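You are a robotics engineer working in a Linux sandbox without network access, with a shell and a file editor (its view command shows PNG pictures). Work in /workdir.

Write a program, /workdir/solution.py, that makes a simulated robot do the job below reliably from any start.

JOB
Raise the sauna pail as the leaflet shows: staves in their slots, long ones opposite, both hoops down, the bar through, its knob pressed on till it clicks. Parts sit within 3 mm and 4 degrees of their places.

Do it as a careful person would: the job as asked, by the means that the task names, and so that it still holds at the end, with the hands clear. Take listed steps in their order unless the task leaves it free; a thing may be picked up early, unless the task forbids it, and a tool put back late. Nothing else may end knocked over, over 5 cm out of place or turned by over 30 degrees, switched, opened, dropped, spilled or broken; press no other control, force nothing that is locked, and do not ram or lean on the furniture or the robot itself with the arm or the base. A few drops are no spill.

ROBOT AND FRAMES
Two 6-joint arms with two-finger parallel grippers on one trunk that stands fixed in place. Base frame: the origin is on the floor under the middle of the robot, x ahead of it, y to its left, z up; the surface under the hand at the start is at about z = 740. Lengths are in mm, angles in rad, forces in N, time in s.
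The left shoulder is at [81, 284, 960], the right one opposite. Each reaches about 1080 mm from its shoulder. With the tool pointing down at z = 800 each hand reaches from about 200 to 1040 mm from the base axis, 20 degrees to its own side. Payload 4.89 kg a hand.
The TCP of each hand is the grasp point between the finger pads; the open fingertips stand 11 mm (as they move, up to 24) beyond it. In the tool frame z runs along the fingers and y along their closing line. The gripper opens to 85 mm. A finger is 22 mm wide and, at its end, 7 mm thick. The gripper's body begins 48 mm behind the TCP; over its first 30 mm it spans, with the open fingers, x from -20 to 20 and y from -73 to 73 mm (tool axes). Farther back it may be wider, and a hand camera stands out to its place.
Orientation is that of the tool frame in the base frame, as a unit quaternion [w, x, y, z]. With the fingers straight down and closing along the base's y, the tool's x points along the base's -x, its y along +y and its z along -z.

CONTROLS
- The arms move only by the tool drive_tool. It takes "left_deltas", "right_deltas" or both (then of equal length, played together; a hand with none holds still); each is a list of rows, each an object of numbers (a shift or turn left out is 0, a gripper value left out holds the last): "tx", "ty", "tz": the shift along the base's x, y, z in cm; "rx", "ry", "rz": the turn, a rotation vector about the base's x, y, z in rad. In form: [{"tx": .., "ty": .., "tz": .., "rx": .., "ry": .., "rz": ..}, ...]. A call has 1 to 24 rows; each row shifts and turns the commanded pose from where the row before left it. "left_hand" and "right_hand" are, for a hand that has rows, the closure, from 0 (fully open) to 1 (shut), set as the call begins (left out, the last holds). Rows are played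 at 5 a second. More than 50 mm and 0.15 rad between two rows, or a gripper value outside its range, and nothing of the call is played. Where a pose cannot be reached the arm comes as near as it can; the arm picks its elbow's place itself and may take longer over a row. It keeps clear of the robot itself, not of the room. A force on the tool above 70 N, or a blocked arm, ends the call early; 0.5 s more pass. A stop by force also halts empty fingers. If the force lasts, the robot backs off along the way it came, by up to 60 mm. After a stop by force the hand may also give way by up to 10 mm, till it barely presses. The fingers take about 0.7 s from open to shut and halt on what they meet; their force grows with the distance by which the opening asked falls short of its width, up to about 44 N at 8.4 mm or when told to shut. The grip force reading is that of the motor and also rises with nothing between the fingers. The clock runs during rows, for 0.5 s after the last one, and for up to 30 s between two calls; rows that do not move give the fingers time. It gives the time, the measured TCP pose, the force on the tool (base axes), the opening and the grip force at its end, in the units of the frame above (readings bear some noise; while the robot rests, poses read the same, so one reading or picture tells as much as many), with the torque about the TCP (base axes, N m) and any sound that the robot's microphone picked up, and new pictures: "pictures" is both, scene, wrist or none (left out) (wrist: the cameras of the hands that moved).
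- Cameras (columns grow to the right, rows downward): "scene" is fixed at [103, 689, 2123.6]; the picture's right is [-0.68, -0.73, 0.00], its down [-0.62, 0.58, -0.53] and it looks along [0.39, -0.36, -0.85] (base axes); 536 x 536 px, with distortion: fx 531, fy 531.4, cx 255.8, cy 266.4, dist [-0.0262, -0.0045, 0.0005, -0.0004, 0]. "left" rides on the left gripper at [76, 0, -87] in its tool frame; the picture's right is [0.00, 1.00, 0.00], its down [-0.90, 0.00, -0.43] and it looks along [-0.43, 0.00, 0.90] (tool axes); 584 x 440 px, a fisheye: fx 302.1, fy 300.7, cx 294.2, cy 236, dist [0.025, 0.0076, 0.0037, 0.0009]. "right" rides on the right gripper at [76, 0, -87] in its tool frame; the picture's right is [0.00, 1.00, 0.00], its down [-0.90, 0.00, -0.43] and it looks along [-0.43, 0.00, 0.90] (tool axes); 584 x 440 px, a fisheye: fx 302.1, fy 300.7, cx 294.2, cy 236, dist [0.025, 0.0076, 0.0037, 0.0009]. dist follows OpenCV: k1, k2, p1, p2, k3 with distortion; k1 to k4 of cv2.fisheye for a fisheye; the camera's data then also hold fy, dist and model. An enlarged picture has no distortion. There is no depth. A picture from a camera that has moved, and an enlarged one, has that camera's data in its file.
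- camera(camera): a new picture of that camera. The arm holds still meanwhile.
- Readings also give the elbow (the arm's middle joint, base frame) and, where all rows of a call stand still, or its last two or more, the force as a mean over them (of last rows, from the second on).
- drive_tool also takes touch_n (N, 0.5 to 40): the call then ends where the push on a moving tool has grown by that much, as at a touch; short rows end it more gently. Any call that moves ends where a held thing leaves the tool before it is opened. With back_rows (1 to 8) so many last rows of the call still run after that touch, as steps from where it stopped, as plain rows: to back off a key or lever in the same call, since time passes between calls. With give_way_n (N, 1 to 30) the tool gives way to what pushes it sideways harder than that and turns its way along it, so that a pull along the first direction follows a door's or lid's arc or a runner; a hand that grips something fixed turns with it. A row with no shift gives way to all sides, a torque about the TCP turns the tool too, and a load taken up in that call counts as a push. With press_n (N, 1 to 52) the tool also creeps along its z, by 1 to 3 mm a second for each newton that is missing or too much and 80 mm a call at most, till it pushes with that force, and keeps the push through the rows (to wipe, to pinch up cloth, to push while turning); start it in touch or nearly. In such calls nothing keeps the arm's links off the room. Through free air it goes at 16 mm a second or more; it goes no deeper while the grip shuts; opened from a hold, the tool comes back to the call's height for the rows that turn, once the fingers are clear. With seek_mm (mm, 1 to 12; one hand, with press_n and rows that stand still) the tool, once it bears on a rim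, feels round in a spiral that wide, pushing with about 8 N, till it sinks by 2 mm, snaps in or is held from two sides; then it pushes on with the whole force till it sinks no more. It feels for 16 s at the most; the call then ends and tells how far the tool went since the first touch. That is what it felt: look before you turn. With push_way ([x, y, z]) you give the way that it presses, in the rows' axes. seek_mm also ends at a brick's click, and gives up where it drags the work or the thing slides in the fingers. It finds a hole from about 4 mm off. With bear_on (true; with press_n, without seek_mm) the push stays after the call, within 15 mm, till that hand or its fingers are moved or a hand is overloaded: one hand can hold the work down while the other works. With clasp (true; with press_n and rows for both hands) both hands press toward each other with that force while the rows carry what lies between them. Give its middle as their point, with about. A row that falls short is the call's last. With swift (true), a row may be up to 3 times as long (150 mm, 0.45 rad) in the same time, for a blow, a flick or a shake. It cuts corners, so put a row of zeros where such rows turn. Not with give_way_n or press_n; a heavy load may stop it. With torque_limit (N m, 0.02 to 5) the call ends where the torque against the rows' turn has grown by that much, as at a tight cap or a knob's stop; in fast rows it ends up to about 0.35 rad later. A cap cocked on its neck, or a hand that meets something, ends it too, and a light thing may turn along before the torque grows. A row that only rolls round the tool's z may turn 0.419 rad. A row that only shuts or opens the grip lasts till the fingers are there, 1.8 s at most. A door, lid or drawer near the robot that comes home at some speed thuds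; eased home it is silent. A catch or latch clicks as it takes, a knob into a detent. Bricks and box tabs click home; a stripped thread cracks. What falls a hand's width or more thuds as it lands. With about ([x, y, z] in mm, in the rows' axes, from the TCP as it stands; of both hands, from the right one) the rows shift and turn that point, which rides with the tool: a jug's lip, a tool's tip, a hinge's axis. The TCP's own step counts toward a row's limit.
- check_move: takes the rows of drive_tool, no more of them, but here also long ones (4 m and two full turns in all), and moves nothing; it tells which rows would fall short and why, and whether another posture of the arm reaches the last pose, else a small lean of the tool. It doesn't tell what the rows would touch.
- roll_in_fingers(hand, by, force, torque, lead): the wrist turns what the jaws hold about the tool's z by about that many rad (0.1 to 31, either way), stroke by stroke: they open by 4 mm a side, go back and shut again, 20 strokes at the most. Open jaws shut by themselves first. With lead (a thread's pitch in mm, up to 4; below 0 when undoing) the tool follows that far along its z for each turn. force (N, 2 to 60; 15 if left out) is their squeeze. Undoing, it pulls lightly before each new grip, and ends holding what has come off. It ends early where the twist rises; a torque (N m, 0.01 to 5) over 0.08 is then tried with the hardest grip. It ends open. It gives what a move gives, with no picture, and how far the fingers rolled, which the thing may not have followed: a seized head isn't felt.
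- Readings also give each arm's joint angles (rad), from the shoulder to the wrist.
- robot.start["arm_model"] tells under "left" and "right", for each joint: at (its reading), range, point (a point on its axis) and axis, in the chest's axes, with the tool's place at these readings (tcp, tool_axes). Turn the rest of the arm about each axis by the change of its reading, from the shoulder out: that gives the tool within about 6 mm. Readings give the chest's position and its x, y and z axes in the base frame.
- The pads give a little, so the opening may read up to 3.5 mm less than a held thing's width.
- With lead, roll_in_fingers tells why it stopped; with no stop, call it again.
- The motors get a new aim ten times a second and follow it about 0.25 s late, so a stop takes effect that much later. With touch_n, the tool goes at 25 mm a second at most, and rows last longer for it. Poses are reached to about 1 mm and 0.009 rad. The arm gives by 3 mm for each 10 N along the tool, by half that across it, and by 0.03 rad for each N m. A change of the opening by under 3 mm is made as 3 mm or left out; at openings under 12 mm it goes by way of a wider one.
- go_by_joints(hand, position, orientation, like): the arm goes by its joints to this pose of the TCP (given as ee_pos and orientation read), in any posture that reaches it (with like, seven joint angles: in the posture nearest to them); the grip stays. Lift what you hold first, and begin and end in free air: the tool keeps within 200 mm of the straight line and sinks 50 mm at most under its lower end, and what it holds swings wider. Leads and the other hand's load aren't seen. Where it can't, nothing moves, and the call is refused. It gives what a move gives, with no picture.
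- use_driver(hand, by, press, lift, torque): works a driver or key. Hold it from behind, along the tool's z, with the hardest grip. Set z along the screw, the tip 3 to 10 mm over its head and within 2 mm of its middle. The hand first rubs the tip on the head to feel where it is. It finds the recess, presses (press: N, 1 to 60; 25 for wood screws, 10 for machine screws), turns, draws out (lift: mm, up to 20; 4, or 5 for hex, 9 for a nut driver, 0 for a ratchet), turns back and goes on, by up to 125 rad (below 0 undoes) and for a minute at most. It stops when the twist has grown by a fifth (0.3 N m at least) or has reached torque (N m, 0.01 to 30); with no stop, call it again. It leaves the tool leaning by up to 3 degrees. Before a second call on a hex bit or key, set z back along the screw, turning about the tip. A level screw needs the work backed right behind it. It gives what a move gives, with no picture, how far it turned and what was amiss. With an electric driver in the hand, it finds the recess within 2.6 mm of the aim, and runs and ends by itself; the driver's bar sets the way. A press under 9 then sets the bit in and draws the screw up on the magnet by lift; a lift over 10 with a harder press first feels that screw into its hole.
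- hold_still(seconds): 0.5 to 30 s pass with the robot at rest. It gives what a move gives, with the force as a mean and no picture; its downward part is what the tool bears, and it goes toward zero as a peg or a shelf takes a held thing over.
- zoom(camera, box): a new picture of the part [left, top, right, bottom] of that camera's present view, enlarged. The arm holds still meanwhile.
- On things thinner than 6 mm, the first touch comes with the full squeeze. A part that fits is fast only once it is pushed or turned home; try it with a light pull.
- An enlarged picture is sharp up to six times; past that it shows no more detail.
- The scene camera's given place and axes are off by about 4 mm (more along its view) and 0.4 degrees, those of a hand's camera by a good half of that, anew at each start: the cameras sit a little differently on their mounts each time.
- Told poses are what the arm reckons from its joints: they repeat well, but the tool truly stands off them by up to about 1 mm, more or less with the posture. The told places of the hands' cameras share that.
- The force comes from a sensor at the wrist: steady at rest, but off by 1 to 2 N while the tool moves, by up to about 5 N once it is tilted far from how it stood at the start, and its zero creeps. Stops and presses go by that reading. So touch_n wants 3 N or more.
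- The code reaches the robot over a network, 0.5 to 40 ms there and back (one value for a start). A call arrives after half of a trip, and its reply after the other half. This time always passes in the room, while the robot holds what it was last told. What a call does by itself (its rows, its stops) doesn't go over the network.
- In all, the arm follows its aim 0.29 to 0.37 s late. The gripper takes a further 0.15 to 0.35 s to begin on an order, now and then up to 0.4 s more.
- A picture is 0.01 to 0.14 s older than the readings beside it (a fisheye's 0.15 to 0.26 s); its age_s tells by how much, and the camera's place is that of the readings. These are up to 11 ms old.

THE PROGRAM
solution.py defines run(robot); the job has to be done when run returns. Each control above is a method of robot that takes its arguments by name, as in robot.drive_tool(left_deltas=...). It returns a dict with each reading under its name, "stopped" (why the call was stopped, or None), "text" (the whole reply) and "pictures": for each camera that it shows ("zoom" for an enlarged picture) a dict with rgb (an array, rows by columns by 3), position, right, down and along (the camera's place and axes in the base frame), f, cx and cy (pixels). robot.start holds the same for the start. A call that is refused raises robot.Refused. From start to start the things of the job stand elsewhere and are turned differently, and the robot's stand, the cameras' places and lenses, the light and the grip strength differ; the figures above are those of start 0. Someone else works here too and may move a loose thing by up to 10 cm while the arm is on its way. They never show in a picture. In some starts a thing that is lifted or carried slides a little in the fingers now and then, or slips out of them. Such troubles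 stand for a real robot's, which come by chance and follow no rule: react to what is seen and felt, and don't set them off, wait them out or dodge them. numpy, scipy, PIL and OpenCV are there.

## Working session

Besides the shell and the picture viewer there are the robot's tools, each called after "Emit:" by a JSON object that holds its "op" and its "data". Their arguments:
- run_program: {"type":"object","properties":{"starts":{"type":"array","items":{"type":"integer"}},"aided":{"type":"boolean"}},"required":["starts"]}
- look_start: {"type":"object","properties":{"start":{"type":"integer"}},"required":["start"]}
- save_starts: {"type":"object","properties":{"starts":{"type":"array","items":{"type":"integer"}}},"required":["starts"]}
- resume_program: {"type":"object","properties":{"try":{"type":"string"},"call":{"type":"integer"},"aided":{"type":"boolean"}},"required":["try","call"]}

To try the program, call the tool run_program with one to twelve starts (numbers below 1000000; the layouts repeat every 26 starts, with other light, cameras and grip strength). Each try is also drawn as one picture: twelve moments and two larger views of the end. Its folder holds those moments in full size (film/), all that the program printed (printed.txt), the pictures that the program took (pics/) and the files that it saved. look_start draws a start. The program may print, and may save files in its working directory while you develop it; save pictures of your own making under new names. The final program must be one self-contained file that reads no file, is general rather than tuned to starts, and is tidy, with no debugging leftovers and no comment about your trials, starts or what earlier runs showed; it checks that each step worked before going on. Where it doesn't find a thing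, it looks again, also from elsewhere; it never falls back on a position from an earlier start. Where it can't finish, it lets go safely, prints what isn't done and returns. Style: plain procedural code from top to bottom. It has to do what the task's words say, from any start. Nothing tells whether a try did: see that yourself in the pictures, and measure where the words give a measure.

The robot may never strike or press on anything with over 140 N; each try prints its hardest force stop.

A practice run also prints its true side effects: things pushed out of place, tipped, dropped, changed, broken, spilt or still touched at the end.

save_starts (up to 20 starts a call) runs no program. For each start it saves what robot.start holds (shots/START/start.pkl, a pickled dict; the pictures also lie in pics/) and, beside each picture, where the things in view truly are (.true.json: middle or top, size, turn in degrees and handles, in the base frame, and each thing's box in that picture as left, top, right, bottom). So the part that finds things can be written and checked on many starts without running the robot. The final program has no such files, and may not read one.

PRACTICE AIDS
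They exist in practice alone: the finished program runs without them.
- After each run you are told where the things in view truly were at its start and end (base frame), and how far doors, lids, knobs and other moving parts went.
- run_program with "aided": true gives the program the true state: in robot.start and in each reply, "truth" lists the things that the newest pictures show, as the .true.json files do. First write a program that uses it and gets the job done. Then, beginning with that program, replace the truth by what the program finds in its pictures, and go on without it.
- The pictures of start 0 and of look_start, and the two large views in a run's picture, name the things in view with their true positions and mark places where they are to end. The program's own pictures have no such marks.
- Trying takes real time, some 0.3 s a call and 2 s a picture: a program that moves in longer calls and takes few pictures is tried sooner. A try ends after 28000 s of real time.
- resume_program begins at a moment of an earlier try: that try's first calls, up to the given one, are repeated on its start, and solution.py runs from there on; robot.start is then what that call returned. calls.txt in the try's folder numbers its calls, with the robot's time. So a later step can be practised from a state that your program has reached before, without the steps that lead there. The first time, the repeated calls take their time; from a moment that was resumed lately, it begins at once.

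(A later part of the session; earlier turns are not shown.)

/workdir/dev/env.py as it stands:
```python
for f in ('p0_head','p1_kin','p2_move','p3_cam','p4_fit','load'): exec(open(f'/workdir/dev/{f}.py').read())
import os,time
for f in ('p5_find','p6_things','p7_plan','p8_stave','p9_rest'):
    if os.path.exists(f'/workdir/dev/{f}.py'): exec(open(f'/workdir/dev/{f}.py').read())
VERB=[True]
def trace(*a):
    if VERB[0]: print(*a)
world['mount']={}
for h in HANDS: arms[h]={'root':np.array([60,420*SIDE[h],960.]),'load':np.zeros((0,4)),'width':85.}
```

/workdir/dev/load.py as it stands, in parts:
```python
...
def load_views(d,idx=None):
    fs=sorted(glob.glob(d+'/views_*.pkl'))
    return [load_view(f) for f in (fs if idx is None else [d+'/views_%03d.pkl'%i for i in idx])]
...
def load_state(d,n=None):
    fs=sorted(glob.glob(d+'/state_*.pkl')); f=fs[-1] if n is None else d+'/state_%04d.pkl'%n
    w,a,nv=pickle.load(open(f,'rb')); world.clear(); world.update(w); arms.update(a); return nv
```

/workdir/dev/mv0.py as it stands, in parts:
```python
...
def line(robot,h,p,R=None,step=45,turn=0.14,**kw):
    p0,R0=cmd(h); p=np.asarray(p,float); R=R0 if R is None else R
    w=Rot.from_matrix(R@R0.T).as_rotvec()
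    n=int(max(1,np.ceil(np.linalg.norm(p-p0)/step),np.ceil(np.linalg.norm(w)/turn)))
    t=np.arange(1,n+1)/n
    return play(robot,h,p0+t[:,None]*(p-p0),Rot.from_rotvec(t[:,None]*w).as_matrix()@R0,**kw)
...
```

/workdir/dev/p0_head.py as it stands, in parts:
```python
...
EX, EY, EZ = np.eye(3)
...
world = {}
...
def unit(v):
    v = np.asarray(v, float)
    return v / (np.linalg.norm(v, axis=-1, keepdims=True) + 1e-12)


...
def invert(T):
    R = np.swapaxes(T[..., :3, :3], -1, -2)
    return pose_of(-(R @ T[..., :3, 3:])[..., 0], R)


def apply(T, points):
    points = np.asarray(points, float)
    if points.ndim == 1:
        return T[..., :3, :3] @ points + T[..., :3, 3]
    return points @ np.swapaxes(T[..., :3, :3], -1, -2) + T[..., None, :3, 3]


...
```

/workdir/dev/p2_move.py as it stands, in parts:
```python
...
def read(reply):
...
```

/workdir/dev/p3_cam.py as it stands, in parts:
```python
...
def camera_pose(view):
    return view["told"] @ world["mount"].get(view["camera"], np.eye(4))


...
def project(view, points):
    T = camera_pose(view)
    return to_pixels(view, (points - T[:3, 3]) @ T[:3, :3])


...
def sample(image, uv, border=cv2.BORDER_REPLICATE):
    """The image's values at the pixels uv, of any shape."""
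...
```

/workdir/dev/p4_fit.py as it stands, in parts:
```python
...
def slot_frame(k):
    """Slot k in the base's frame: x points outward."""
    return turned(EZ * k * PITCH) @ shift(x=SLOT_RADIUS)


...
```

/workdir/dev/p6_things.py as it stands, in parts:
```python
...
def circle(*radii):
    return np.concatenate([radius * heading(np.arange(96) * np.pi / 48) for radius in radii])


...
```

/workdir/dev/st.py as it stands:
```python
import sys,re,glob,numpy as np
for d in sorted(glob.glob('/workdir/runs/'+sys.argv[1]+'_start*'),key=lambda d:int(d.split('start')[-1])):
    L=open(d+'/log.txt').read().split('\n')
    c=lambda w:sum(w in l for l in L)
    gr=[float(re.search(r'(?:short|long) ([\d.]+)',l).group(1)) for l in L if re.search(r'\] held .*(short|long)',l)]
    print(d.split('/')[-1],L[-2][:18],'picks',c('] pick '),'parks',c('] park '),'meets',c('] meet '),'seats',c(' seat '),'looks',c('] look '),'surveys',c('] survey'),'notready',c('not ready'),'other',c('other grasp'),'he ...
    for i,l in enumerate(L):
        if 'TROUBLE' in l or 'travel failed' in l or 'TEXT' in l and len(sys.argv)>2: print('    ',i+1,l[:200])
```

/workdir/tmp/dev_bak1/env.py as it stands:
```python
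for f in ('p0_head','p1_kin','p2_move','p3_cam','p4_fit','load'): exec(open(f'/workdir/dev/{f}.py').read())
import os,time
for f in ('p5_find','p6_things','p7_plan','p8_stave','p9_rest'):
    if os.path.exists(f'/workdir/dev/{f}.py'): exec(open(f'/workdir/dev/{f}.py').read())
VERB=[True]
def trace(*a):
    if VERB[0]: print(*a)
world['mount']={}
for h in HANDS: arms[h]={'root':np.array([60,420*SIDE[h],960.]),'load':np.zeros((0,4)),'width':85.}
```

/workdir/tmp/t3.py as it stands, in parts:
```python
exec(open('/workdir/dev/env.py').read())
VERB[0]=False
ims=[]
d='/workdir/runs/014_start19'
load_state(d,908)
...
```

View /workdir/tmp/a.png

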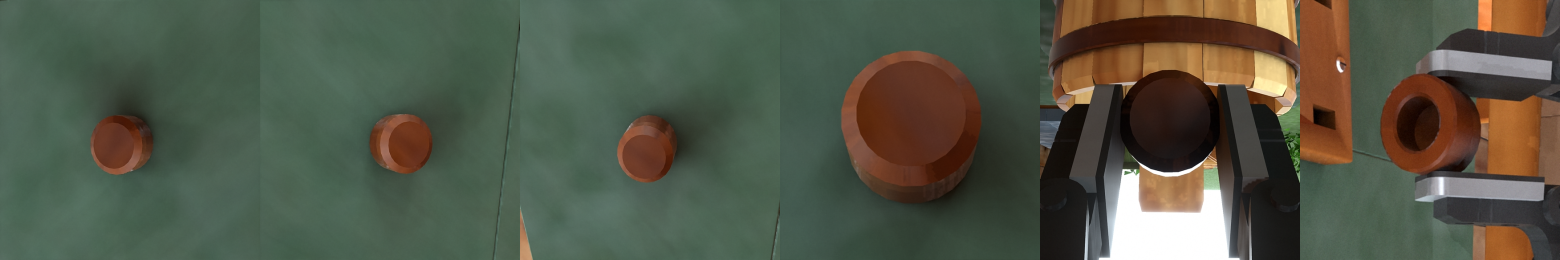

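```bash
cd /workdir; python3 dev/st.py 012; for s in 19 23 2 9; do grep "] held" runs/012_start$s/log.txt | python3 -c "
import sys,re
for l in sys.stdin:
    a=re.findall(r'\[([^\[\]|]+)\]',l); p=[float(x) for x in a[0].split()]; r=[float(x) for x in a[1].split()]
    if max(map(abs,p))>5 or max(map(abs,r))>7: print(l[:150].rstrip())
"; echo; done | head -40; cat > tmp/t4.py <<'E'
exec(open('/workdir/dev/env.py').read())
d='/workdir/runs/014_start19'
load_state(d,861)
V=load_views(d,range(17,21))
B=world['base']
ims=[]
for v in V:
  for k in (4,12):
    S=world['bases'][v['camera']]@slot_frame(k)
    c=apply(S,155*EZ); eye=apply(invert(S),camera_pose(v)[:3,3])
    x=-7 if eye[0]<0 else 3.3
    lo=np.array([-32,-22]); 
    P=np.stack(np.meshgrid([x],np.arange(-22,22,.1),np.arange(186,136,-.1),indexing='ij'),-1)[0].transpose(1,0,2)
    im=sample(v['rgb'],project(v,apply(S,P.reshape(-1,3))).reshape(P.shape[:2]+(2,)))[:,:,::-1].copy()
    cv2.circle(im,(220,315),70,(0,255,0),1); cv2.line(im,(0,70),(440,70),(0,255,0),1)
    cv2.putText(im,'%d %d %.0f'%(v['n'],k,np.degrees(np.arcsin(abs(unit(eye-155*EZ)[0])))),(3,14),0,.5,(0,255,255),1)
    ims.append(im)
cv2.imwrite('tmp/a.png',cv2.resize(np.vstack([np.hstack(ims[:4]),np.hstack(ims[4:])]),None,fx=.75,fy=.75,interpolation=cv2.INTER_AREA))
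E
python3 tmp/t4.py
```

```text
012_start2 [1130.8|1368|  97] picks 17 parks 1 meets 24 seats 30 looks 17 surveys 1 notready 2 other 3 heldgrade min/med 0.5 0.8
     141 [ 423.2| 519|  64] TROUBLE the tenon didn't find its slot
     173 [ 488.5| 597|  66] travel failed left True [813.22  62.45 903.09] [ 0.4   1.15  0.4   1.35  1.99 -1.12]
     174 [ 490.0| 598|  66] travel failed left True [806.54 185.96 950.24] [ 0.12  0.62  1.33  2.21  1.53 -0.25]
     175 [ 491.5| 600|  67] travel failed left True [874.29 299.82 903.56] [-0.12  1.09  0.49  1.27  1.22  0.97]
     176 [ 491.5| 600|  67] TROUBLE no place to look from
     267 [ 762.1| 892|  79] TROUBLE the tenon didn't find its slot
012_start9 [1456.4|1741| 127] picks 19 parks 1 meets 18 seats 69 looks 23 surveys 2 notready 0 other 1 heldgrade min/med 0.58 0.76
     104 [ 304.0| 383|  56] TROUBLE the tenon didn't find its slot
     125 [ 340.5| 421|  57] TROUBLE the tenon didn't find its slot
     175 [ 447.0| 534|  60] TROUBLE the tenon didn't find its slot
     198 [ 481.6| 571|  60] TROUBLE the tenon didn't find its slot
     225 [ 582.8| 670|  67] travel failed left True [ 717.99 -146.44  991.29] [0.37 0.9  0.8  1.67 0.85 0.34]
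     226 [ 582.8| 670|  67] TROUBLE the arms found no way
     281 [ 736.9| 833|  72] TROUBLE the tenon didn't find its slot
     304 [ 771.5| 873|  73] TROUBLE the tenon didn't find its slot
     324 [ 801.9| 912|  73] TROUBLE the tenon didn't find its slot
     346 [ 833.9| 954|  73] TROUBLE the tenon didn't find its slot
     368 [ 865.6| 996|  73] TROUBLE the tenon didn't find its slot
     391 [ 899.2|1040|  74] TROUBLE the tenon didn't find its slot
     504 [1347.7|1632| 116] TROUBLE the stave didn't stay in the fingers
     512 [1390.4|1670| 121] TROUBLE the stave didn't stay in the fingers
012_start19 [1144.4|1372|  98] picks 20 parks 3 meets 17 seats 27 looks 21 surveys 1 notready 0 other 1 heldgrade min/med 0.7 0.8
     118 [ 363.9| 442|  58] TROUBLE the tenon didn't find its slot
     127 [ 392.8| 471|  60] travel failed right True [ 832.36 -107.57  911.37] [ 0.34  1.04  0.61  1.54  2.   -2.  ]
     156 [ 450.4| 534|  61] TROUBLE the tenon didn't find its slot
     336 [1084.5|1283|  94] TROUBLE the fingers met something above the stave
012_start23 [1171.8|1405|  93] picks 18 parks 2 meets 20 seats 32 looks 18 surveys 1 notready 1 other 1 heldgrade min/med 0.66 0.77
     110 [ 388.5| 456|  60] travel failed right True [ 891.23 -196.29  923.84] [0.01 1.1  0.44 1.38 1.22 2.32]
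     202 [ 657.0| 743|  71] TROUBLE the tenon didn't find its slot
     228 [ 693.9| 796|  72] TROUBLE the tenon didn't find its slot
     283 [ 834.2| 955|  78] TROUBLE the tenon didn't find its slot

[1074.9|1264|  89] held left left views 172 short 0.67 [ 1.24  5.58 -2.61] [ 5.05  0.02 -3.55] w 10.4


[ 119.3| 195|  49] held left right views 41 long 0.58 [ 1.41 -1.1   3.06] [ -0.85   0.44 165.51] w 34.6
[ 131.8| 208|  49] held left right views 43 long 0.66 [ 0.72 -1.65 -0.64] [ -1.21   0.56 178.88] w 34.6
[1097.1|1291|  83] held left right views 155 short 0.83 [ 3.63 -0.76 -0.6 ] [-0.04 -2.45  8.68] w 33.6
```

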